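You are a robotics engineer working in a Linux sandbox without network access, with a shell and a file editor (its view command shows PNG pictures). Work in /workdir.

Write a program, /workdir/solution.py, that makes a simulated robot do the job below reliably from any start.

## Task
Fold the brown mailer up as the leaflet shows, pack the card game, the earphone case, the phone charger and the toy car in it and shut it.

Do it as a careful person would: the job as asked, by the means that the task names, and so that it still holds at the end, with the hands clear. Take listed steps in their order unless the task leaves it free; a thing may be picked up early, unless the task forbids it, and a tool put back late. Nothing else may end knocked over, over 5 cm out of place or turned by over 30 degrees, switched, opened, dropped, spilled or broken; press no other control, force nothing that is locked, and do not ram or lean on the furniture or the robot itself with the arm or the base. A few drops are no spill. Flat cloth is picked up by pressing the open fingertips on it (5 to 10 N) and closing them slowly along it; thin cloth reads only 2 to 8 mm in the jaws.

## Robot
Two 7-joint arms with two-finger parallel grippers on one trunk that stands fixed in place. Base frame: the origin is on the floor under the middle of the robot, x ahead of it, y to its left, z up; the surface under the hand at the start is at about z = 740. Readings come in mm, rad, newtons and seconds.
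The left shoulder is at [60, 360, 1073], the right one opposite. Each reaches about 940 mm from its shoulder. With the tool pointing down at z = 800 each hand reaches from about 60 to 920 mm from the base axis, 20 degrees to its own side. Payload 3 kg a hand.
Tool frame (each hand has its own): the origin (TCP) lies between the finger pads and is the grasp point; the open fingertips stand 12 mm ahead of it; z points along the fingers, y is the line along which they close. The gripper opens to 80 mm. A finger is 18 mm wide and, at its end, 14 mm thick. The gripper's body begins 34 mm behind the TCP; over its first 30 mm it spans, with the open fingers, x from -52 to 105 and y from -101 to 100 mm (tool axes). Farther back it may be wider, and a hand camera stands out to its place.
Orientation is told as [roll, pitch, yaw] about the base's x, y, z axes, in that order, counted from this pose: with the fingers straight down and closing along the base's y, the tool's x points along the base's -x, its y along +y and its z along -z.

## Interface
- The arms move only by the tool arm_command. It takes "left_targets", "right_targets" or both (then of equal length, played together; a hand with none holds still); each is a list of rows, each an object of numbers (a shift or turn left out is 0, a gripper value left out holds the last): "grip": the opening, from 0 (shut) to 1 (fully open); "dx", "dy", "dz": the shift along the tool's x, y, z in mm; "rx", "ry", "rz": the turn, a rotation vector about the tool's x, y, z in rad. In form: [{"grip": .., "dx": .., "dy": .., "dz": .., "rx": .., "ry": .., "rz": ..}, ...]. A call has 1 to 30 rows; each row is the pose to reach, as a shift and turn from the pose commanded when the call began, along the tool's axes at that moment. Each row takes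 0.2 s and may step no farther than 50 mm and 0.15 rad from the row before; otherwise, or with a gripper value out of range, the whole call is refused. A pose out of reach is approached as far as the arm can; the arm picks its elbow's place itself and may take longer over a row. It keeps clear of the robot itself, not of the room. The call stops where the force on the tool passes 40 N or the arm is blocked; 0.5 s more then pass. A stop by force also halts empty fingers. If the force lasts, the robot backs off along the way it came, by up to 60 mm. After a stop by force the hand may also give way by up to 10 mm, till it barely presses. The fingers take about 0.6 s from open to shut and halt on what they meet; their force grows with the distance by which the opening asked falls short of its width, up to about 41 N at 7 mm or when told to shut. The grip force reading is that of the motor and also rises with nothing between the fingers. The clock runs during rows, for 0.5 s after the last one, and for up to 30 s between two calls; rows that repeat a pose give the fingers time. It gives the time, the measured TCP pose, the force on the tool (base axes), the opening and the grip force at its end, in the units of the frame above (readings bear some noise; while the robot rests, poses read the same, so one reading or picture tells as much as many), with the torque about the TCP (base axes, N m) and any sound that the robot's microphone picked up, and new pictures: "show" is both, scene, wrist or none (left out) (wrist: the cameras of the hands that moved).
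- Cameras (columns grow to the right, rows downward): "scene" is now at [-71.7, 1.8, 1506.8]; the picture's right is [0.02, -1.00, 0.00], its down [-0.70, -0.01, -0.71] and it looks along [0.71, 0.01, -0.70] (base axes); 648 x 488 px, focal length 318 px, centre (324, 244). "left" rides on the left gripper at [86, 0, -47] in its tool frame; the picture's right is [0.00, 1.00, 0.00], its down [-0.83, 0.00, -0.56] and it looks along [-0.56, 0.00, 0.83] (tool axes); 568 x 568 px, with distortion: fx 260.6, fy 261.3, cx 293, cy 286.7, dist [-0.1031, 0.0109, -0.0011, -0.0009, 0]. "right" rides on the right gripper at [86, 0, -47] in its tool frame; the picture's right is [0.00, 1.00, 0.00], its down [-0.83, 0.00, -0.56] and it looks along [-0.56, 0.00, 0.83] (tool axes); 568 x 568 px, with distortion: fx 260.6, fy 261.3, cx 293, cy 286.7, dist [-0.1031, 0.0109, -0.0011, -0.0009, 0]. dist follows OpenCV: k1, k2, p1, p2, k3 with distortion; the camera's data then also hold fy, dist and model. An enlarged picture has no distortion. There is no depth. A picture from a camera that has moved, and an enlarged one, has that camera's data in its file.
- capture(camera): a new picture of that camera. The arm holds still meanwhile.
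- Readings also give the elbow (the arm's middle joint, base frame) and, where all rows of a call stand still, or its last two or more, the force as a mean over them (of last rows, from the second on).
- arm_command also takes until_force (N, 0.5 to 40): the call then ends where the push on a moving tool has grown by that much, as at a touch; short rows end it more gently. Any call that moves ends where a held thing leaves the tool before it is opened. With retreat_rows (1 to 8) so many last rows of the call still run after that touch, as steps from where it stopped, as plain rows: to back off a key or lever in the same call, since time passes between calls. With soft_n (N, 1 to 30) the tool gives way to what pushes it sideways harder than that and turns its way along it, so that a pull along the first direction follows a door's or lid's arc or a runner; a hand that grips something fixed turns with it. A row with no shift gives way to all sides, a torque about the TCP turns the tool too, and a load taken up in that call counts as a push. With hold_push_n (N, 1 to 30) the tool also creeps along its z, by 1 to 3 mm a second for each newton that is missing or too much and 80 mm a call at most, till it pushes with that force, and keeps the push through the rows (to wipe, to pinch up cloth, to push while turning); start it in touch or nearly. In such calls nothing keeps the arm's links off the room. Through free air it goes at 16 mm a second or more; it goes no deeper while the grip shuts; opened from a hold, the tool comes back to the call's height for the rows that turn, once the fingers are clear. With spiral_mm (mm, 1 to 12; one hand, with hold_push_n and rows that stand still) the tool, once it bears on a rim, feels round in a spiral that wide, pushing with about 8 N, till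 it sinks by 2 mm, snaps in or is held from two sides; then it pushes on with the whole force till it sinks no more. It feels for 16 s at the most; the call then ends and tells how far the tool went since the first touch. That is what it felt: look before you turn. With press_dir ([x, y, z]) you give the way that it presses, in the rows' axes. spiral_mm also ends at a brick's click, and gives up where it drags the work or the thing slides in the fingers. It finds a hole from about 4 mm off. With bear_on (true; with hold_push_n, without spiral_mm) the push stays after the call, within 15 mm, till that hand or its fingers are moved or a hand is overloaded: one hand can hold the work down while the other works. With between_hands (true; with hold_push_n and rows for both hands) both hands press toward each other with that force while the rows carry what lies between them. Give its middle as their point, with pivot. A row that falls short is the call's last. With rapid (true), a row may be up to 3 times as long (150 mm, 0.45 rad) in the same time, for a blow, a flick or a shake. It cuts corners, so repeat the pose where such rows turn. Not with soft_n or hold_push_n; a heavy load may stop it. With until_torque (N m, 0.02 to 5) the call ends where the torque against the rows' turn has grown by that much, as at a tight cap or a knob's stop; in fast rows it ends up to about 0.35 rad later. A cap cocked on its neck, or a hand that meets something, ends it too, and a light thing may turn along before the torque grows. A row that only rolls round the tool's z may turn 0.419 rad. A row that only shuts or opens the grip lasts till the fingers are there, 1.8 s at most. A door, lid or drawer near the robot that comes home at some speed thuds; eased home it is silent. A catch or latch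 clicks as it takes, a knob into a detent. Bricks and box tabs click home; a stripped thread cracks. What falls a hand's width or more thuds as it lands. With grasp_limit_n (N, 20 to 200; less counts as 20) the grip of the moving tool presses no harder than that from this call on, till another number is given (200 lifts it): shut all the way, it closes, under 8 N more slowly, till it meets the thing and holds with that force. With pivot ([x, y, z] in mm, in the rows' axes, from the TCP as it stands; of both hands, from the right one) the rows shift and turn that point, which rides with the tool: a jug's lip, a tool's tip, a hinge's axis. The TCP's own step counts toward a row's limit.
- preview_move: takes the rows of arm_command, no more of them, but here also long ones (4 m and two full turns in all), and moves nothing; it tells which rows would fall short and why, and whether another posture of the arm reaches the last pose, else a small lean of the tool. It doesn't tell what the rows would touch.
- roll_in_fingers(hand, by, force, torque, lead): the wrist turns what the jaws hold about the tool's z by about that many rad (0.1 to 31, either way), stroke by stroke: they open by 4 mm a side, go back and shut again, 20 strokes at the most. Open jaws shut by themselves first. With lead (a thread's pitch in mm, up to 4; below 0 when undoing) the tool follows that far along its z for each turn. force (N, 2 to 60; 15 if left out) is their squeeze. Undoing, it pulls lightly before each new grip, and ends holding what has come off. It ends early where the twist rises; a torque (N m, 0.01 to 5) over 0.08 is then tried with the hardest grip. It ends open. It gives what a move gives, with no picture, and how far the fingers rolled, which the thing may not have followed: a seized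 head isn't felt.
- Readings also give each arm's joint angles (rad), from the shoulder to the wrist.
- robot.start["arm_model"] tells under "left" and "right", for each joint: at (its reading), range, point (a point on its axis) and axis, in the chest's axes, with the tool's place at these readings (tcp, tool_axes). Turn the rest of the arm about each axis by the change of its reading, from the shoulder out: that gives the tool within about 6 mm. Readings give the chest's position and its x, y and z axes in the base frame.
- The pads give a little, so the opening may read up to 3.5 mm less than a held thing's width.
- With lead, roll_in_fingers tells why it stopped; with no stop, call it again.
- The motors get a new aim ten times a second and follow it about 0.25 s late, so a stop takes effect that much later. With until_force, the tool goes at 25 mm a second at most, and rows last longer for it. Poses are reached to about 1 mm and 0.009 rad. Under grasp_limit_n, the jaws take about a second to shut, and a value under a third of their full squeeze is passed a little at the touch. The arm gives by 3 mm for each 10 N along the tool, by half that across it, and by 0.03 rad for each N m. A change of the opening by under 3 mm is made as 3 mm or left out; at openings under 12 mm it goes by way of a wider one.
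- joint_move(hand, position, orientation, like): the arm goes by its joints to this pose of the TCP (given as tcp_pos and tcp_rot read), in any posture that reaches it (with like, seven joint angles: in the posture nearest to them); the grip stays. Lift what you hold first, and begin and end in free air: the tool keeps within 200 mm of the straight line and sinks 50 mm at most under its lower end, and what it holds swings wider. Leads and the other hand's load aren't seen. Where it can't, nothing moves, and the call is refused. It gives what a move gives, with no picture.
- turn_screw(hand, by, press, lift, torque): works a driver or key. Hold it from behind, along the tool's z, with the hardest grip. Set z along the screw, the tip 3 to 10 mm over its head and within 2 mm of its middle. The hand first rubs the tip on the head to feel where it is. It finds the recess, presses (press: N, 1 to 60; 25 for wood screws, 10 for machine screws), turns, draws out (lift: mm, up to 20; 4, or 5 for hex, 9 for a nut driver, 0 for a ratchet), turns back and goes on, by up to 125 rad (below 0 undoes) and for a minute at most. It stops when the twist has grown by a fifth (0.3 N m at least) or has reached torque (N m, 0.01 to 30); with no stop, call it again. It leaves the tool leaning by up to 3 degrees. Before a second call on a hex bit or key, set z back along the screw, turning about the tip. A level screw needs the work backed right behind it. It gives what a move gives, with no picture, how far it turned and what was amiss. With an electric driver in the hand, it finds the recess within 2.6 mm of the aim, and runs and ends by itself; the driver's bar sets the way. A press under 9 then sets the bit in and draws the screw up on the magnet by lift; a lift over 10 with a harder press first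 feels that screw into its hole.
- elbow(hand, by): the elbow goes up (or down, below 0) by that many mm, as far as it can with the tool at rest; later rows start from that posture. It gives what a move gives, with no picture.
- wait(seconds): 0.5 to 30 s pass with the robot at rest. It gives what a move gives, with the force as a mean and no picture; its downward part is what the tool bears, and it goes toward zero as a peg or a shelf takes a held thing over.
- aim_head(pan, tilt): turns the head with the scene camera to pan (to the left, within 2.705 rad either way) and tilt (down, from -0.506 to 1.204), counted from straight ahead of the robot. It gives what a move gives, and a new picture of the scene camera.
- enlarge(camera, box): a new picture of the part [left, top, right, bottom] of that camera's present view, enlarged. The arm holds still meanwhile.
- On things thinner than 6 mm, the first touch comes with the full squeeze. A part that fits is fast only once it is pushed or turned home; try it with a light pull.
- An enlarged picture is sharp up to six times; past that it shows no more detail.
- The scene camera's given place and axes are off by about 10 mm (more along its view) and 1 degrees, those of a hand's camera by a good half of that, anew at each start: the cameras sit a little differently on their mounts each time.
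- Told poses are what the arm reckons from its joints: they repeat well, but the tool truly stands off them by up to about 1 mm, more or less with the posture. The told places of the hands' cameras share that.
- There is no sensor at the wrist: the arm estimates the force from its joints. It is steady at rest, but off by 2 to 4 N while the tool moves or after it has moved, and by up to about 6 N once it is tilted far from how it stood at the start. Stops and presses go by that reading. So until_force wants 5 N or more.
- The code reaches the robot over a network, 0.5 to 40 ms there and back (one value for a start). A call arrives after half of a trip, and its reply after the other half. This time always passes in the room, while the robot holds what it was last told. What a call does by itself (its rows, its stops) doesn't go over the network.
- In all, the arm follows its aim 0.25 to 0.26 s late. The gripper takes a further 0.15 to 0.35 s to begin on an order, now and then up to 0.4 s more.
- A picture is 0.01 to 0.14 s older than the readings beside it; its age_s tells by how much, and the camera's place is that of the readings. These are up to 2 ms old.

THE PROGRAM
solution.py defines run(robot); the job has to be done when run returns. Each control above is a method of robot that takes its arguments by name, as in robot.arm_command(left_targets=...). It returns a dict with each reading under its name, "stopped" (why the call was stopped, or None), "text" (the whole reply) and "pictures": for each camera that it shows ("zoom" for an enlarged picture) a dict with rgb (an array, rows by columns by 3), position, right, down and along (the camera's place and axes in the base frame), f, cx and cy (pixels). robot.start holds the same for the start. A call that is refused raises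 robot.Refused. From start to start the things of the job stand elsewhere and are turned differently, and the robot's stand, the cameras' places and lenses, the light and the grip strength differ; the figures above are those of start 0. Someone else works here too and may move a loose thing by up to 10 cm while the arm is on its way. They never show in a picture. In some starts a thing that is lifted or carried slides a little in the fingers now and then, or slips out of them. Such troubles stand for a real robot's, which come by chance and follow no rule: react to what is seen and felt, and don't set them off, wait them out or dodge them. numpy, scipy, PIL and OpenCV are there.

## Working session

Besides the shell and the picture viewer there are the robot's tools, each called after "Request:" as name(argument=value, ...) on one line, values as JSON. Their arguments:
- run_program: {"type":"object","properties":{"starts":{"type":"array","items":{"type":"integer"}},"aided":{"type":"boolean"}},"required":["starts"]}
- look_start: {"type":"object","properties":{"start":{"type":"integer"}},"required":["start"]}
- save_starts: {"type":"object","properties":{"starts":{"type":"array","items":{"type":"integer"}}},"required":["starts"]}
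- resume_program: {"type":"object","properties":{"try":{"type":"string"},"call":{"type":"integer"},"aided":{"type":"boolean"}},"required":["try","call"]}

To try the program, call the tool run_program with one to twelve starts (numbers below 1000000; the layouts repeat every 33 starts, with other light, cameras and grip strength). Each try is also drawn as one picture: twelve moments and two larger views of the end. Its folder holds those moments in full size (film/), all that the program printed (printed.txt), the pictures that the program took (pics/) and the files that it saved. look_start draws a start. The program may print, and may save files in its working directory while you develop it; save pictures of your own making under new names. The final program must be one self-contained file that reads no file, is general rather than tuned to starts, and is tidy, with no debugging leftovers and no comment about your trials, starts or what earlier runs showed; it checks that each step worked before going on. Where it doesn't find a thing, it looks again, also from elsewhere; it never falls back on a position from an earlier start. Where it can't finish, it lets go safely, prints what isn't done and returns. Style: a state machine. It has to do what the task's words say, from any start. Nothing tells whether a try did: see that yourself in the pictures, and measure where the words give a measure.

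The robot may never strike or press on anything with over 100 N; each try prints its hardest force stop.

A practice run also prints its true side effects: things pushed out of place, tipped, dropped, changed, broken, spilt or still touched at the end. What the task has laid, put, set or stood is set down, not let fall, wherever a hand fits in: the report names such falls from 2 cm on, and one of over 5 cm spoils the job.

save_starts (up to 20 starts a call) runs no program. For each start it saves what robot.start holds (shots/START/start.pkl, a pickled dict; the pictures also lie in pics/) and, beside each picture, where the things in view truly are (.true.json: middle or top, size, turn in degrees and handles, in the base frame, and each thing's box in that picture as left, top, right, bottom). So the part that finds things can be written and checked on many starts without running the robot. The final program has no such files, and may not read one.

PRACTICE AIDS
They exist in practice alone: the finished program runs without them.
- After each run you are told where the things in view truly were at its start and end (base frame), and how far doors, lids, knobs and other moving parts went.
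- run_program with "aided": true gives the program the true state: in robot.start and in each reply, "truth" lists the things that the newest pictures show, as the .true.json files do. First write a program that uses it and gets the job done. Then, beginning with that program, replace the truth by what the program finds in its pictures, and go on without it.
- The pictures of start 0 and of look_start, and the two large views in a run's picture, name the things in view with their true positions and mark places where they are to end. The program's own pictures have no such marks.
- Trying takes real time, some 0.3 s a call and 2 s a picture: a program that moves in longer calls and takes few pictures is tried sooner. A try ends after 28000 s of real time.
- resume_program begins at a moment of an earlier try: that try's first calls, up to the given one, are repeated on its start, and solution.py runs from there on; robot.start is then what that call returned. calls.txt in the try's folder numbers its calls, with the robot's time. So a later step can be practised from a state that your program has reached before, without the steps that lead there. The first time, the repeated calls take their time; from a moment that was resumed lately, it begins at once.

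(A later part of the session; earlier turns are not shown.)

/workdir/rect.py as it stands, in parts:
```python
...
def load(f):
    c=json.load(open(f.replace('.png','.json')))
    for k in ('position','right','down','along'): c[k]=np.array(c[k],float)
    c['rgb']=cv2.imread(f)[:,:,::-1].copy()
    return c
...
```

```bash
cd /workdir; cat runs/029_start3/printed.txt | head -80; cat runs/029_start3/calls.txt | tr '\n' ';'
```

```text
['stopped', 'text', 'time', 'left_tcp_pos', 'left_tcp_rot', 'left_wrist_force', 'left_torque', 'left_finger_gap', 'left_grasp_force', 'left_joint angles', 'left_elbow', 'right_tcp_pos', 'right_tcp_rot', 'right_wrist_force', 'right_torque', 'right_finger_gap', 'right_grasp_force', 'right_joint angles', 'right_elbow', 'chest position', 'chest axes', 'head pan, tilt', '2.49 times; it has an f, cx and cy of its own', 'truth', 'pictures', 'arm_model']
F150 t=29 l[50. 14.  6.] F[-4.  0. 25.] g50 r[-69. -29.  28.] F[-1. -4.  5.] g0
     l q[-0.4  0.6  0.7  2.4  0.4  0.1 -1.8] el[ 300.  396. 1292.] r q[ 0.4  0.7  0.5  2.3 -0.2 -0.  -0.6] el[ 274. -224. 1279.]
  TRUTH  ([454.0, 151.0, 741.0], 0.0, 0) Lo=-0 Lt=-0 Li=-0 Ro=-0 Rt=-0 F=141 B=0 LFe=-12 RFe=-12 RBe=0
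F rel t=33 l[ -1. 120.  69.] F[2. 0. 2.] g50 r[ -69. -118.   71.] F[-1. -1. -0.] g0
     l q[-0.9  0.3  1.   2.7  0.6  0.3 -2.1] el[ 199.  424. 1361.] r q[-0.1  0.6  0.8  2.6 -0.3 -0.1 -0.7] el[ 288. -333. 1305.]
  TRUTH  ([454.0, 151.0, 741.0], 0.0, 0) Lo=-0 F=82 B=0 lid=-0 tuck=0 LFe=-1 LBe=0 RBe=0 Lw=0 Rw=0
  TRUTH locate ([454.0, 151.0, 741.0], 0.0, 0) Lo=-0 F=82 B=0 lid=-0 tuck=0 LFe=-1 LBe=0 RBe=0 Lw=0 Rw=0
B in t=42 l[-62. 122. -11.] F[-0.  3.  2.] g0 r[ 46. -10.   7.] F[-5. -3. 18.] g50
     l q[-1.1  0.8  0.9  2.7  0.8  0.3 -2.7] el[ 233.  564. 1260.] r q[ 0.3  0.9  0.5  1.9 -0.3  0.2 -0.7] el[ 329. -241. 1215.]
  TRUTH  ([454.0, 151.0, 741.0], 0.0, 0) Ro=0 Rt=-0 Ri=0 F=82 B=27 lid=34 RFe=-1 LBe=0 RBe=0 Lw=0
B135 t=46 l[-8. 33. 31.] F[-8.  9.  8.] g0 r[ 50. -12.   7.] F[ 3. -4. 18.] g50
     l q[-0.8  0.6  1.   2.6  0.9  0.2 -2.4] el[ 268.  464. 1302.] r q[ 0.2  0.9  0.6  1.9 -0.3  0.1 -0.8] el[ 343. -262. 1203.]
  TRUTH  ([459.0, 148.0, 741.0], 0.0, 0) Ro=0 Rt=-0 F=82 B=131 lid=-26 RFe=-1 LBe=0 RBe=0 Lw=0 Rw=0
B145 t=49 l[-4. 24. 25.] F[-2.  8. 28.] g0 r[45.  2. 85.] F[-0. -3.  2.] g50
     l q[-0.7  0.7  1.   2.6  0.9  0.1 -2.4] el[ 279.  465. 1291.] r q[ 0.   0.9  0.8  2.  -0.3  0.1 -0.8] el[ 335. -292. 1236.]
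  TRUTH  ([463.0, 146.0, 741.0], 3.0, 0) Lo=-2 F=82 B=142 lid=-57 tuck=-0 RFe=-1 LBe=-8 RBe=-8 Lw=0 Rw=0
lid t=53 l[-4. 24. 24.] F[-1.  5. 25.] g0 r[46.  5. 95.] F[-1. -4.  0.] g50
     l q[-0.7  0.7  1.   2.6  0.9  0.1 -2.4] el[ 281.  464. 1290.] r q[ 0.   0.9  0.8  2.  -0.3  0.1 -0.8] el[ 335. -297. 1237.]
  TRUTH  ([463.0, 146.0, 741.0], 3.0, 0) Lo=-2 F=82 B=144 lid=-62 tuck=-0 RFe=-1 LBe=-17 RBe=-17 Lw=0 Rw=0
stop t=56 l[-5. 32. 31.] F[0. 0. 4.] g0 r[46. -8.  7.] F[-4. -3. 18.] g50
     l q[-0.7  0.6  1.   2.6  1.   0.1 -2.4] el[ 270.  456. 1304.] r q[ 0.2  0.9  0.6  1.9 -0.3  0.1 -0.8] el[ 340. -256. 1205.]
  TRUTH  ([463.0, 146.0, 741.0], 3.0, 0) Ro=0 Rt=-0 F=82 B=130 lid=-34 RFe=-1 LBe=-5 RBe=-5 Lw=0 Rw=0
B rel t=61 l[ -5. 197.  45.] F[0. 1. 1.] g0 r[ 45. -51. 113.] F[-0.  1. -1.] g50
     l q[-1.   0.4  0.8  2.6  0.7  0.5 -2.5] el[ 203.  484. 1339.] r q[ 0.1  0.6  0.7  2.1 -0.2  0.4 -0.7] el[ 285. -285. 1298.]
  TRUTH  ([464.0, 147.0, 741.0], 3.0, 0) Ro=0 F=82 B=78 lid=-28 tuck=-0 LFe=-1 RFe=-1 RBe=-5 Lw=0 Rw=0
  TRUTH locate ([464.0, 147.0, 741.0], 3.0, 0) Ro=0 F=82 B=78 lid=-28 tuck=-0 LFe=-1 RFe=-1 RBe=-5 Lw=0 Rw=0
grip t=68 l[-22. -57.  38.] F[ 1. -1.  2.] g3 r[   1. -250.  151.] F[-0. -1. -0.] g50
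     l q[-1.2 -1.   2.   2.4  1.3  0.9 -0.2] el[  39.   70. 1222.] r q[-0.6  0.2  1.1  2.5  0.1  0.4 -1.3] el[ 181. -357. 1376.]
  TRUTH  ([463.0, 146.0, 742.0], 3.0, 0) Lo=-1 Lt=-0 Li=-0 Ro=0 F=90 B=75 lid=-29 LFe=-1 RFe=-1 LBe=-5
carried t=74 l[-22. -58.  38.] F[-1. -0.  2.] g3 r[206. 147. 151.] F[ 2.  1. -1.] g50
     l q[-1.6 -0.7  2.1  2.5  1.2  0.6 -2.7] el[ 127.  121. 1286.] r q[-0.6  0.2  1.1  2.5  0.1  0.4 -1.3] el[ 181. -357. 1376.]
  TRUTH  ([497.0, 152.0, 742.0], -130.0, 0) Lo=0 Lt=-0 Ro=0 F=90 B=74 lid=-29 LFe=-1 RFe=-1 LBe=-5 Rw=0
  TRUTH locate ([497.0, 152.0, 741.0], -130.0, 0) Lo=0 Lt=-0 Ro=0 F=82 B=74 lid=-29 LFe=-1 RFe=-1 LBe=-5 Rw=0
hold t=80 l[-69. -56.  39.] F[-1. -0.  2.] g3 r[200. -60. 150.] F[ 1. -0.  0.] g0
     l q[-2.  -0.7  2.2  2.3  1.2  1.1 -2.9] el[ 222.  168. 1282.] r q[ 0.1  0.1  0.8  2.7 -0.5  0.1  0.9] el[ 127. -293. 1386.]
  TRUTH  ([498.0, 153.0, 742.0], -130.0, 0) Lo=0 Lt=-0 Li=-0 Rt=-0 Ri=0 F=90 B=73 LFe=-1 RFe=-1 LBe=-5
  TRUTH locate ([498.0, 153.0, 742.0], -130.0, 0) Lo=0 Lt=-0 Li=-0 Rt=-0 Ri=0 F=90 B=73 LFe=-1 RFe=-1 LBe=-5
front ear t=86 l[-67. -57.  39.] F[-1. -2. -0.] g3 r[ 56. -35.  32.] F[1. 3. 2.] g0
     l q[-2.  -0.7  2.2  2.3  1.2  1.1 -2.9] el[ 222.  168. 1282.] r q[ 0.4  0.7  0.5  2.  -0.7  0.4  1.3] el[ 285. -221. 1264.]
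  TRUTH  ([497.0, 153.0, 742.0], -130.0, 0) Lo=0 Lt=-0 Ro=0 Rt=-0 F=90 B=73 LFe=-1 RFe=172 LBe=-5 RBe=-5
back ear t=93 l[-67. -56.  40.] F[-1.  1.  2.] g3 r[51. 50. 34.] F[ 2. -1. -1.] g0
     l q[-2.  -0.7  2.2  2.3  1.1  1.1 -2.9] el[ 221.  167. 1282.] r q[ 0.3  0.8  0.6  1.9 -1.1  0.7  1.9] el[ 307. -248. 1255.]
  TRUTH  ([498.0, 152.0, 742.0], -130.0, 0) Lo=0 Lt=-0 Ro=0 F=90 B=62 lid=-29 LFe=-1 RFe=88 RBe=162 Rw=0
pinch t=98 l[-67. -56.  40.] F[-1.  1.  1.] g3 r[91. 40. 42.] F[-0.  0.  0.] g3
     l q[-2.  -0.7  2.2  2.3  1.1  1.1 -2.9] el[ 221.  167. 1282.] r q[ 0.1  0.7  0.7  2.  -0.7  0.6  1.9] el[ 309. -280. 1269.]
  TRUTH  ([498.0, 152.0, 742.0], -130.0, 0) Lo=0 Lt=-0 Ro=0 Rt=-0 F=90 B=61 LFe=-1 RFe=88 RBe=90 Rw=0
pull t=99 l[-67. -56.  40.] F[-0.  1.  3.] g3 r[91. 24. 32.] F[1. 0. 2.] g3
     l q[-2.  -0.7  2.2  2.3  1.1  1.1 -2.9] el[ 221.  167. 1282.] r q[ 1.1  0.6 -0.2  2.  -0.5  0.6  2.1] el[ 184. -142. 1282.]
  TRUTH  ([498.0, 152.0, 742.0], -130.0, 0) Lo=0 Ro=0 Rt=-0 Ri=0 F=90 B=87 LFe=-1 RFe=88 RBe=90 Rw=0
ears t=102 l[-67. -56.  40.] F[-0.  1.  2.] g3 r[ 91.  25. 101.] F[ 1. -1. -1.] g30
     l q[-2.  -0.7  2.2  2.3  1.1  1.1 -2.9] el[ 221.  167. 1282.] r q[ 1.3  0.5 -0.4  2.1 -0.4  0.7  2. ] el[ 153. -164. 1317.]
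  TRUTH  ([498.0, 152.0, 742.0], -130.0, 0) Lo=0 Lt=-0 Ro=0 Rt=-0 F=90 lid=-29 LFe=-1 RFe=88 RBe=83 Rw=0
up t=108 l[-67. -56.  40.] F[-2.  1.  2.] g3 r[121.  -6.  83.] F[ 2. -1. -0.] g54
     l q[-2.  -0.7  2.2  2.3  1.1  1.1 -2.9] el[ 221.  167. 1282.] r q[ 1.4  0.4 -0.4  2.5  0.1 -0.2  1.6] el[ 133. -166. 1326.]
  TRUTH  ([498.0, 153.0, 742.0], -130.0, 0) Lo=0 Lt=-0 Ro=90 Rt=9 Ri=8 F=90 LFe=-1 RFe=90 RBe=91 Rw=0
over t=111 l[-67. -56.  39.] F[-2. -0.  2.] g3 r[72. -7. 47.] F[1. 0. 2.] g59
     l q[-2.  -0.7  2.2  2.3  1.2  1.1 -2.9] el[ 221.  167. 1281.] r q[ 1.3  0.6 -0.3  2.2  0.1 -0.1  1.6] el[ 161. -137. 1290.]
  TRUTH  ([498.0, 153.0, 742.0], -130.0, 0) Lo=0 Lt=-0 Ro=90 Rt=64 Ri=34 F=90 B=76 LFe=-1 RFe=92 RBe=101
160 t=112 l[-69. -57.  40.] F[-5. -1.  1.] g3 r[79. -7. 32.] F[ 3.  2. 23.] g27
     l q[-2.  -0.7  2.2  2.3  1.1  1.1 -2.9] el[ 222.  167. 1281.] r q[ 1.2  0.6 -0.3  2.1  0.1  0.4  1.6] el[ 171. -137. 1284.]
  TRUTH  ([499.0, 154.0, 742.0], -130.0, 0) Lo=0 Lt=-0 Ro=90 Rt=46 Ri=103 F=90 B=76 LFe=-1 RFe=90 RBe=92
click t=114 l[-68. -56.  39.] F[-4. -1.  1.] g3 r[85. -7. 30.] F[-2.  1. 18.] g19
     l q[-2.  -0.7  2.2  2.3  1.1  1.1 -2.9] el[ 222.  167. 1281.] r q[ 1.2  0.6 -0.3  2.1  0.1  0.5  1.6] el[ 172. -136. 1283.]
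  TRUTH  ([498.0, 153.0, 742.0], -130.0, 0) Lo=0 Lt=-0 Ro=90 Rt=45 Ri=116 F=90 B=76 LFe=-1 RFe=90 RBe=89
free t=116 l[-67. -56.  39.] F[-0.  1.  1.] g3 r[90. -4. 68.] F[ 1. -2.  1.] g0
     l q[-2.  -0.7  2.2  2.3  1.2  1.1 -2.9] el[ 220.  167. 1282.] r q[ 1.2  0.5 -0.3  2.1  0.   0.6  1.6] el[ 163. -155. 1306.]
  TRUTH  ([498.0, 152.0, 742.0], -130.0, 0) Lo=1 Lt=0 Ro=57 Rt=39 Ri=74 F=90 LFe=-1 RFe=89 RBe=82 Rw=0
press t=117 l[-67. -56.  39.] F[-2.  1.  1.] g3 r[85. -4. 65.] F[-1.  0. 24.] g0
     l q[-2.  -0.7  2.2  2.3  1.2  1.1 -2.9] el[ 221.  167. 1281.] r q[ 1.2  0.5 -0.3  2.1  0.1  0.5  1.6] el[ 165. -153. 1303.]
  TRUTH  ([498.0, 152.0, 742.0], -130.0, 0) Lo=1 Lt=0 Ro=62 Rt=34 Ri=79 F=90 LFe=-1 RFe=89 RBe=92 Rw=0
   TXT ['right hand out of reach, approached as far as the arm can: row 3 (row 3: the arm would meet the other arm; short by 10.0 mm and 0.0 rad)']
done t=118 l[-67. -56.  39.] F[-0.  1.  1.] g3 r[90. -4. 90.] F[ 1. -1.  0.] g0
     l q[-2.  -0.7  2.2  2.3  1.1  1.1 -2.9] el[ 221.  167. 1282.] r q[ 1.2  0.5 -0.3  2.1  0.   0.6  1.6] el[ 158. -165. 1316.]
  TRUTH  ([498.0, 152.0, 742.0], -130.0, 0) Lo=1 Lt=0 Ro=50 Rt=32 Ri=61 F=90 LFe=-1 RFe=88 RBe=82 Rw=0
time: 118.5
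left_tcp_pos: [501.3, 244.3, 790.4]
left_tcp_rot: [0.0, -0.431, -2.271]
left_wrist_force: [1.2, -0.7, 0.8]
left_torque: [-0.03, 0.1, 0.04]
1 2.9 s arm_command;2 3.9 s arm_command;3 7.6 s arm_command;4 8.5 s arm_command;5 8.6 s capture;6 8.6 s enlarge;7 9.7 s arm_command;8 10.6 s arm_command;9 11.9 s arm_command;10 12.9 s arm_command;11 12.9 s enlarge;12 16.1 s arm_command;13 17.6 s arm_command;14 19.1 s arm_command;15 22.7 s arm_command;16 29.2 s wait;17 29.2 s capture;18 29.3 s enlarge;19 31.2 s arm_command;20 33.1 s arm_command;21 33.2 s enlarge;22 33.2 s enlarge;23 35.8 s arm_command;24 37.3 s arm_command;25 41.6 s arm_command;26 41.7 s enlarge;27 43.8 s arm_command;28 46.3 s arm_command;29 46.3 s enlarge;30 48.9 s arm_command;31 48.9 s enlarge;32 49.6 s arm_command;33 53.1 s wait;34 53.2 s enlarge;35 55.5 s arm_command;36 55.5 s enlarge;37 58.4 s arm_command;38 60.6 s arm_command;39 60.6 s enlarge;40 60.6 s enlarge;41 65.8 s arm_command;42 68.3 s arm_command;43 68.3 s enlarge;44 73.5 s arm_command;45 73.5 s enlarge;46 75.3 s arm_command;47 75.3 s enlarge;48 80.3 s arm_command;49 80.3 s enlarge;50 80.3 s enlarge;51 81.8 s arm_command;52 86.0 s arm_command;53 86.0 s enlarge;54 89.1 s arm_command;55 93.3 s arm_command;56 93.3 s enlarge;57 97.7 s arm_command;58 97.7 s enlarge;59 99.3 s arm_command;60 99.3 s enlarge;61 101.5 s arm_command;62 101.5 s enlarge;63 103.5 s arm_command;64 105.0 s arm_command;65 108.5 s arm_command;66 108.5 s enlarge;67 110.8 s arm_command;68 110.8 s enlarge;69 112.2 s arm_command;70 112.2 s enlarge;71 113.8 s arm_command;72 113.8 s enlarge;73 115.7 s arm_command;74 115.7 s enlarge;75 117.3 s arm_command;76 117.3 s enlarge;77 118.5 s arm_command;78 118.5 s enlarge;79 119.7 s arm_command;80 119.8 s enlarge;81 119.8 s enlarge;
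```

View /workdir/runs/029_start3/film.png

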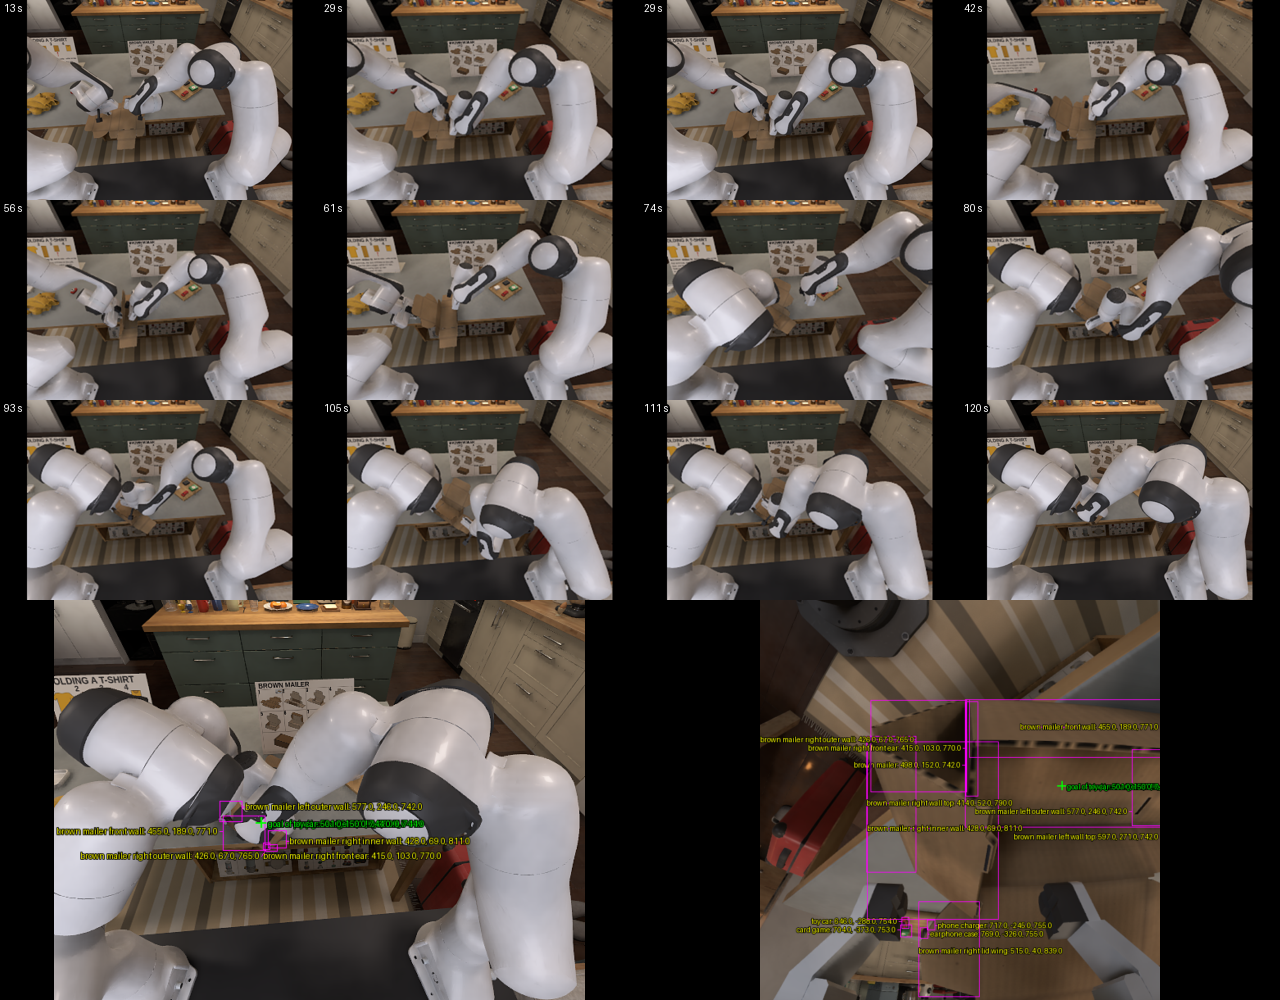

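```bash
cd /workdir
cat rect.py top.py; python - <<'E'
import json,glob
for n in range(20):
    t=json.load(open(f'shots/{n}/pics/000_scene.true.json'))['things']
    d={x['name']:x for x in t}
    m=d['brown mailer']; tr=[v for k,v in d.items() if 'tray' in k]
    print(n,m['centre'][:2],m['yaw'],[(v['centre'],v.get('yaw'),v.get('size')) for v in tr],[(k[:4],d[k]['centre'][:2],d[k]['yaw']) for k in ('card game','earphone case','phone charger','toy car') if k in d])
E
```

```text
import json,numpy as np,cv2
def load(f):
    c=json.load(open(f.replace('.png','.json')))
    for k in ('position','right','down','along'): c[k]=np.array(c[k],float)
    c['rgb']=cv2.imread(f)[:,:,::-1].copy()
    return c
def project(c,P):
    d=np.asarray(P,float)-c['position']; z=d@c['along']; x=d@c['right']/z; y=d@c['down']/z
    if c.get('dist') is not None:
        k1,k2,p1,p2,k3=c['dist']; r2=x*x+y*y; k=1+k1*r2+k2*r2*r2+k3*r2**3
        x,y=x*k+2*p1*x*y+p2*(r2+2*x*x), y*k+p1*(r2+2*y*y)+2*p2*x*y
    return np.stack([c['cx']+c['f']*x,c['cy']+c.get('fy',c['f'])*y],-1)
def rect(c,o,yaw,xr,yr,s,z):
    xs=np.arange(xr[0],xr[1],1/s); ys=np.arange(yr[1],yr[0],-1/s)
    X,Y=np.meshgrid(xs,ys); a=np.radians(yaw)
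    P=np.stack([o[0]+X*np.cos(a)-Y*np.sin(a),o[1]+X*np.sin(a)+Y*np.cos(a),np.full_like(X,z)],-1)
    uv=(project(c,P)-0.5).astype(np.float32)
    return cv2.remap(c['rgb'],uv[...,0],uv[...,1],cv2.INTER_CUBIC)
if __name__=='__main__':
    out=None
    for n in (2,3,4,5,6):
        c=load(f'runs/003_start0/pics/00{n}_zoom.png')
        im=rect(c,(711,263),32,(-240,240),(-140,300),3,742)
        if out is None: out=im
        else:
            m=cv2.erode((im.sum(2)>0).astype(np.uint8),np.ones((9,9)))>0; out[m]=im[m]
    for x in range(-240,240,20):
        cv2.line(out,((x+240)*3,0),((x+240)*3,10),(255,255,0)); cv2.putText(out,str(x),((x+240)*3-10,22),0,.35,(255,255,0))
    for y in range(-140,300,20):
        cv2.line(out,(0,(300-y)*3),(10,(300-y)*3),(255,255,0)); cv2.putText(out,str(y),(12,(300-y)*3+4),0,.35,(255,255,0))
    cv2.imwrite('pics/m.png',out[:,:,::-1])
import numpy as np,cv2,json
from rect import *
W=np.zeros((4*300,5*360,3),np.uint8); k=.3
for s in range(20):
    c=load(f'shots/{s}/pics/000_scene.png')
    im=np.ascontiguousarray(rect(c,(0,0),-90,(-700,480),(250,1230),k,741))
    P=lambda x,y:(int((700-y)*k),int((1230-x)*k))
    for x in range(400,1200,200): cv2.line(im,P(x,700),P(x,660),(255,255,0))
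    cv2.line(im,P(250,0),P(300,0),(255,255,0))
    cv2.circle(im,P(60,-360),int(790*k),(0,255,255),1); cv2.circle(im,P(60,360),int(790*k),(255,0,255),1)
    cv2.putText(im,str(s),(2,12),0,.5,(255,255,0))
    W[(s//5)*300:(s//5)*300+im.shape[0],(s%5)*360:(s%5)*360+im.shape[1]]=im
    th={}
    for cam in ('left','right','scene'):
        for t in json.load(open(f'shots/{s}/pics/000_{cam}.true.json'))['things']: th[t['name']]=t
    print(s,[(n[:10],th[n]['centre'][:2],th[n].get('yaw')) for n in th if not n.startswith('brown mailer ') and n not in('card game','earphone case','phone charger','toy car')], np.mean([th[n]['centre'][:2] for n in ('card game','earphone case','phone charger','toy car') if n in th],0).round())
cv2.imwrite('pics/m.png',W[:,:,::-1])
0 [711.0, 263.0] 32.0 [([691.0, -215.0, 748.0], -29.0, [180.0, 225.0, 16.0])] [('card', [751.0, -189.0], -34.0), ('earp', [680.0, -152.0], 57.0), ('phon', [630.0, -234.0], 51.0), ('toy ', [701.0, -278.0], 67.0)]
1 [601.0, 210.0] -100.0 [([653.0, -154.0, 748.0], 118.0, [180.0, 225.0, 16.0])] [('card', [588.0, -143.0], 113.0), ('earp', [627.0, -212.0], -156.0), ('phon', [714.0, -170.0], -162.0), ('toy ', [678.0, -95.0], -146.0)]
2 [654.0, 127.0] -40.0 [] [('card', [646.0, -159.0], 40.0), ('earp', [591.0, -218.0], 131.0), ('phon', [657.0, -288.0], 125.0), ('toy ', [718.0, -231.0], 141.0)]
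3 [608.0, 56.0] 3.0 [] [('card', [704.0, -373.0], -151.0), ('earp', [769.0, -326.0], -60.0), ('phon', [717.0, -245.0], -66.0), ('toy ', [646.0, -288.0], -50.0)]
4 [656.0, 186.0] 12.0 [([707.0, -167.0, 748.0], 136.0, [180.0, 225.0, 16.0])] [('card', [642.0, -177.0], 131.0), ('earp', [701.0, -231.0], -138.0), ('phon', [770.0, -164.0], -144.0), ('toy ', [713.0, -103.0], -128.0)]
5 [606.0, 231.0] -96.0 [([639.0, -106.0, 748.0], -93.0, [180.0, 225.0, 16.0])] [('card', [690.0, -148.0], -98.0), ('earp', [691.0, -68.0], -7.0), ('phon', [595.0, -61.0], -13.0), ('toy ', [588.0, -144.0], 3.0)]
6 [687.0, 45.0] 35.0 [] [('card', [777.0, -242.0], -46.0), ('earp', [715.0, -190.0], 45.0), ('phon', [649.0, -260.0], 39.0), ('toy ', [709.0, -318.0], 55.0)]
7 [697.0, 344.0] -26.0 [([793.0, 27.0, 748.0], 76.0, [180.0, 225.0, 16.0])] [('card', [753.0, 79.0], 71.0), ('earp', [735.0, 1.0], 162.0), ('phon', [827.0, -27.0], 156.0), ('toy ', [852.0, 53.0], 172.0)]
8 [651.0, 183.0] 38.0 [([655.0, -140.0, 748.0], -131.0, [180.0, 225.0, 16.0])] [('card', [668.0, -205.0], -136.0), ('earp', [719.0, -143.0], -45.0), ('phon', [649.0, -77.0], -51.0), ('toy ', [591.0, -137.0], -35.0)]
9 [640.0, 240.0] -19.0 [([747.0, -95.0, 748.0], 81.0, [180.0, 225.0, 16.0])] [('card', [703.0, -47.0], 76.0), ('earp', [691.0, -126.0], 167.0), ('phon', [786.0, -146.0], 161.0), ('toy ', [803.0, -64.0], 177.0)]
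10 [678.0, 263.0] 11.0 [([671.0, -3.0, 748.0], 155.0, [180.0, 225.0, 16.0])] [('card', [612.0, -33.0], 150.0), ('earp', [686.0, -65.0], -119.0), ('phon', [729.0, 20.0], -125.0), ('toy ', [655.0, 59.0], -109.0)]
11 [615.0, 218.0] -11.0 [] [('card', [726.0, -168.0], 37.0), ('earp', [668.0, -222.0], 128.0), ('phon', [729.0, -296.0], 122.0), ('toy ', [794.0, -244.0], 138.0)]
12 [547.0, 221.0] -98.0 [] [('card', [591.0, -89.0], 93.0), ('earp', [604.0, -168.0], -176.0), ('phon', [699.0, -158.0], 178.0), ('toy ', [692.0, -75.0], -166.0)]
13 [619.0, 233.0] -99.0 [([627.0, -129.0, 748.0], 134.0, [180.0, 225.0, 16.0])] [('card', [562.0, -136.0], 129.0), ('earp', [619.0, -193.0], -140.0), ('phon', [690.0, -128.0], -146.0), ('toy ', [635.0, -66.0], -130.0)]
14 [544.0, 226.0] -76.0 [([611.0, -187.0, 748.0], -37.0, [180.0, 225.0, 16.0])] [('card', [674.0, -169.0], -42.0), ('earp', [609.0, -123.0], 49.0), ('phon', [548.0, -198.0], 43.0), ('toy ', [613.0, -251.0], 59.0)]
15 [569.0, 243.0] -57.0 [([596.0, -167.0, 748.0], -5.0, [180.0, 225.0, 16.0])] [('card', [640.0, -118.0], -10.0), ('earp', [561.0, -114.0], 81.0), ('phon', [549.0, -209.0], 75.0), ('toy ', [632.0, -220.0], 91.0)]
16 [562.0, 345.0] -93.0 [([648.0, -4.0, 748.0], 19.0, [180.0, 225.0, 16.0])] [('card', [669.0, 58.0], 14.0), ('earp', [594.0, 30.0], 105.0), ('phon', [621.0, -62.0], 99.0), ('toy ', [701.0, -39.0], 115.0)]
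17 [599.0, 222.0] -44.0 [] [('card', [701.0, -237.0], -176.0), ('earp', [780.0, -222.0], -85.0), ('phon', [767.0, -126.0], -91.0), ('toy ', [684.0, -136.0], -75.0)]
18 [639.0, 239.0] -70.0 [] [('card', [708.0, -209.0], -150.0), ('earp', [772.0, -162.0], -59.0), ('phon', [720.0, -81.0], -65.0), ('toy ', [649.0, -125.0], -49.0)]
19 [589.0, 134.0] 39.0 [([604.0, -227.0, 748.0], -10.0, [180.0, 225.0, 16.0])] [('card', [652.0, -182.0], -15.0), ('earp', [572.0, -171.0], 76.0), ('phon', [553.0, -265.0], 70.0), ('toy ', [635.0, -283.0], 86.0)]
```

```bash
cd /workdir && python top.py | cut -c1-220; cat geo.py | head -60; python -c "
import pickle,json;d=pickle.load(open('shots/3/start.pkl','rb'));print(json.dumps(d['arm_model'],default=lambda a:a.tolist())[:3000])"
```

```text
0 [('brown mail', [711.0, 263.0], 32.0), ('lost prope', [691.0, -215.0], -29.0)] [ 690. -213.]
1 [('brown mail', [601.0, 210.0], -100.0), ('lost prope', [653.0, -154.0], 118.0)] [ 652. -155.]
2 [('brown mail', [654.0, 127.0], -40.0)] [ 653. -224.]
3 [('brown mail', [608.0, 56.0], 3.0)] [ 709. -308.]
4 [('brown mail', [656.0, 186.0], 12.0), ('lost prope', [707.0, -167.0], 136.0)] [ 706. -169.]
5 [('brown mail', [606.0, 231.0], -96.0), ('lost prope', [639.0, -106.0], -93.0)] [ 641. -105.]
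6 [('brown mail', [687.0, 45.0], 35.0)] [ 712. -252.]
7 [('brown mail', [697.0, 344.0], -26.0), ('lost prope', [793.0, 27.0], 76.0)] [792.  26.]
8 [('brown mail', [651.0, 183.0], 38.0), ('lost prope', [655.0, -140.0], -131.0)] [ 657. -140.]
9 [('brown mail', [640.0, 240.0], -19.0), ('lost prope', [747.0, -95.0], 81.0)] [746. -96.]
10 [('brown mail', [678.0, 263.0], 11.0), ('lost prope', [671.0, -3.0], 155.0)] [670.  -5.]
11 [('brown mail', [615.0, 218.0], -11.0)] [ 729. -232.]
12 [('brown mail', [547.0, 221.0], -98.0)] [ 646. -122.]
13 [('brown mail', [619.0, 233.0], -99.0), ('lost prope', [627.0, -129.0], 134.0)] [ 626. -131.]
14 [('brown mail', [544.0, 226.0], -76.0), ('lost prope', [611.0, -187.0], -37.0)] [ 611. -185.]
15 [('brown mail', [569.0, 243.0], -57.0), ('lost prope', [596.0, -167.0], -5.0)] [ 596. -165.]
16 [('brown mail', [562.0, 345.0], -93.0), ('lost prope', [648.0, -4.0], 19.0)] [646.  -3.]
17 [('brown mail', [599.0, 222.0], -44.0)] [ 733. -180.]
18 [('brown mail', [639.0, 239.0], -70.0)] [ 712. -144.]
19 [('brown mail', [589.0, 134.0], 39.0), ('lost prope', [604.0, -227.0], -10.0)] [ 603. -225.]
import json,numpy as np,collections,pickle
acc=collections.defaultdict(lambda: collections.defaultdict(list))
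for s in range(20):
    th={}
    for c in ('scene','left','right'):
        for t in json.load(open(f'/workdir/shots/{s}/pics/000_{c}.true.json'))['things']:
            th[t['name']]=t
    m=th['brown mailer']; a=np.radians(m['yaw']); R=np.array([[np.cos(a),-np.sin(a),0],[np.sin(a),np.cos(a),0],[0,0,1]])
    c=np.array(m['centre']); c[2]=740
    for n,t in th.items():
        if 'pivot' in t:
            acc[n]['centre'].append(R.T@(np.array(t['centre'])-c))
            acc[n]['pivot'].append(R.T@(np.array(t['pivot'])-c))
            acc[n]['axis'].append(R.T@np.array(t['axis']))
            acc[n]['so'].append(t['shut_open'])
            if 'handles' in t: acc[n]['h'].append(R.T@(np.array(t['handles'][0])-c))
np.set_printoptions(precision=1,suppress=True)
for n in sorted(acc):
    print(n[13:],len(acc[n]['centre']),{k:np.round(np.mean(v,0),1).tolist() for k,v in acc[n].items()})
d=pickle.load(open('shots/0/start.pkl','rb')); print(d.keys()); print({k:(v if k!='rgb' else v.shape) for k,v in d['pictures']['left'].items()})
{"left": {"at": [0.34278, 0.15499, 0.0843, 1.90485, -0.01484, 1.0828, 0.43371], "range": [[-2.86234, 2.86234], [-1.72788, 1.72788], [-2.86234, 2.86234], [0.10472, 3.03687], [-2.86234, 2.86234], [-0.57596, 3.12414], [-3.64774, 2.07694]], "point": [[60.0, 360.0, 0.0], [60.0, 360.0, 0.0], [105.9, 343.6, 312.2], [180.1, 309.8, 299.5], [523.6, 152.4, 192.2], [523.6, 152.4, 192.2], [603.4, 115.5, 85.2]], "axis": [[0.0, 0.0, -1.0], [0.3361, 0.9418, 0.0], [-0.1454, 0.0519, -0.988], [0.4132, 0.9105, -0.013], [-0.8016, 0.3705, 0.4692], [0.4196, 0.9077, 0.0001], [0.0003, -0.0002, 1.0]], "slides": [false, false, false, false, false, false, false], "tcp": [603.4, 115.5, -14.8], "tool_axes": [[-1.0, -0.0008, 0.0003], [-0.0008, 1.0, 0.0002], [-0.0003, 0.0002, -1.0]]},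 "right": {"at": [-0.07278, -0.23161, -0.00017, 2.42618, 0.0, 0.94702, -0.0733], "range": [[-2.86234, 2.86234], [-1.72788, 1.72788], [-2.86234, 2.86234], [0.10472, 3.03687], [-2.86234, 2.86234], [-0.57596, 3.12414], [-3.64774, 2.07694]], "point": [[60.0, -360.0, 0.0], [60.0, -360.0, 0.0], [-12.4, -354.7, 307.6], [67.7, -360.6, 326.5], [426.7, -386.8, 169.2], [426.7, -386.8, 169.2], [514.4, -393.2, 62.2]], "axis": [[0.0, 0.0, 1.0], [0.0727, 0.9974, 0.0], [-0.229, 0.0167, 0.9733], [0.0729, 0.9973, 0.0], [0.8096, -0.0591, -0.584], [0.0729, 0.9973, 0.0001], [0.0002, 0.0001, -1.0]], "slides": [false, false, false, false, false, false, false], "tcp": [514.5, -393.2, -37.8], "tool_axes": [[-1.0, -0.0003, -0.0002], [-0.0003, 1.0, 0.0001], [0.0002, 0.0001, -1.0]]}}
```

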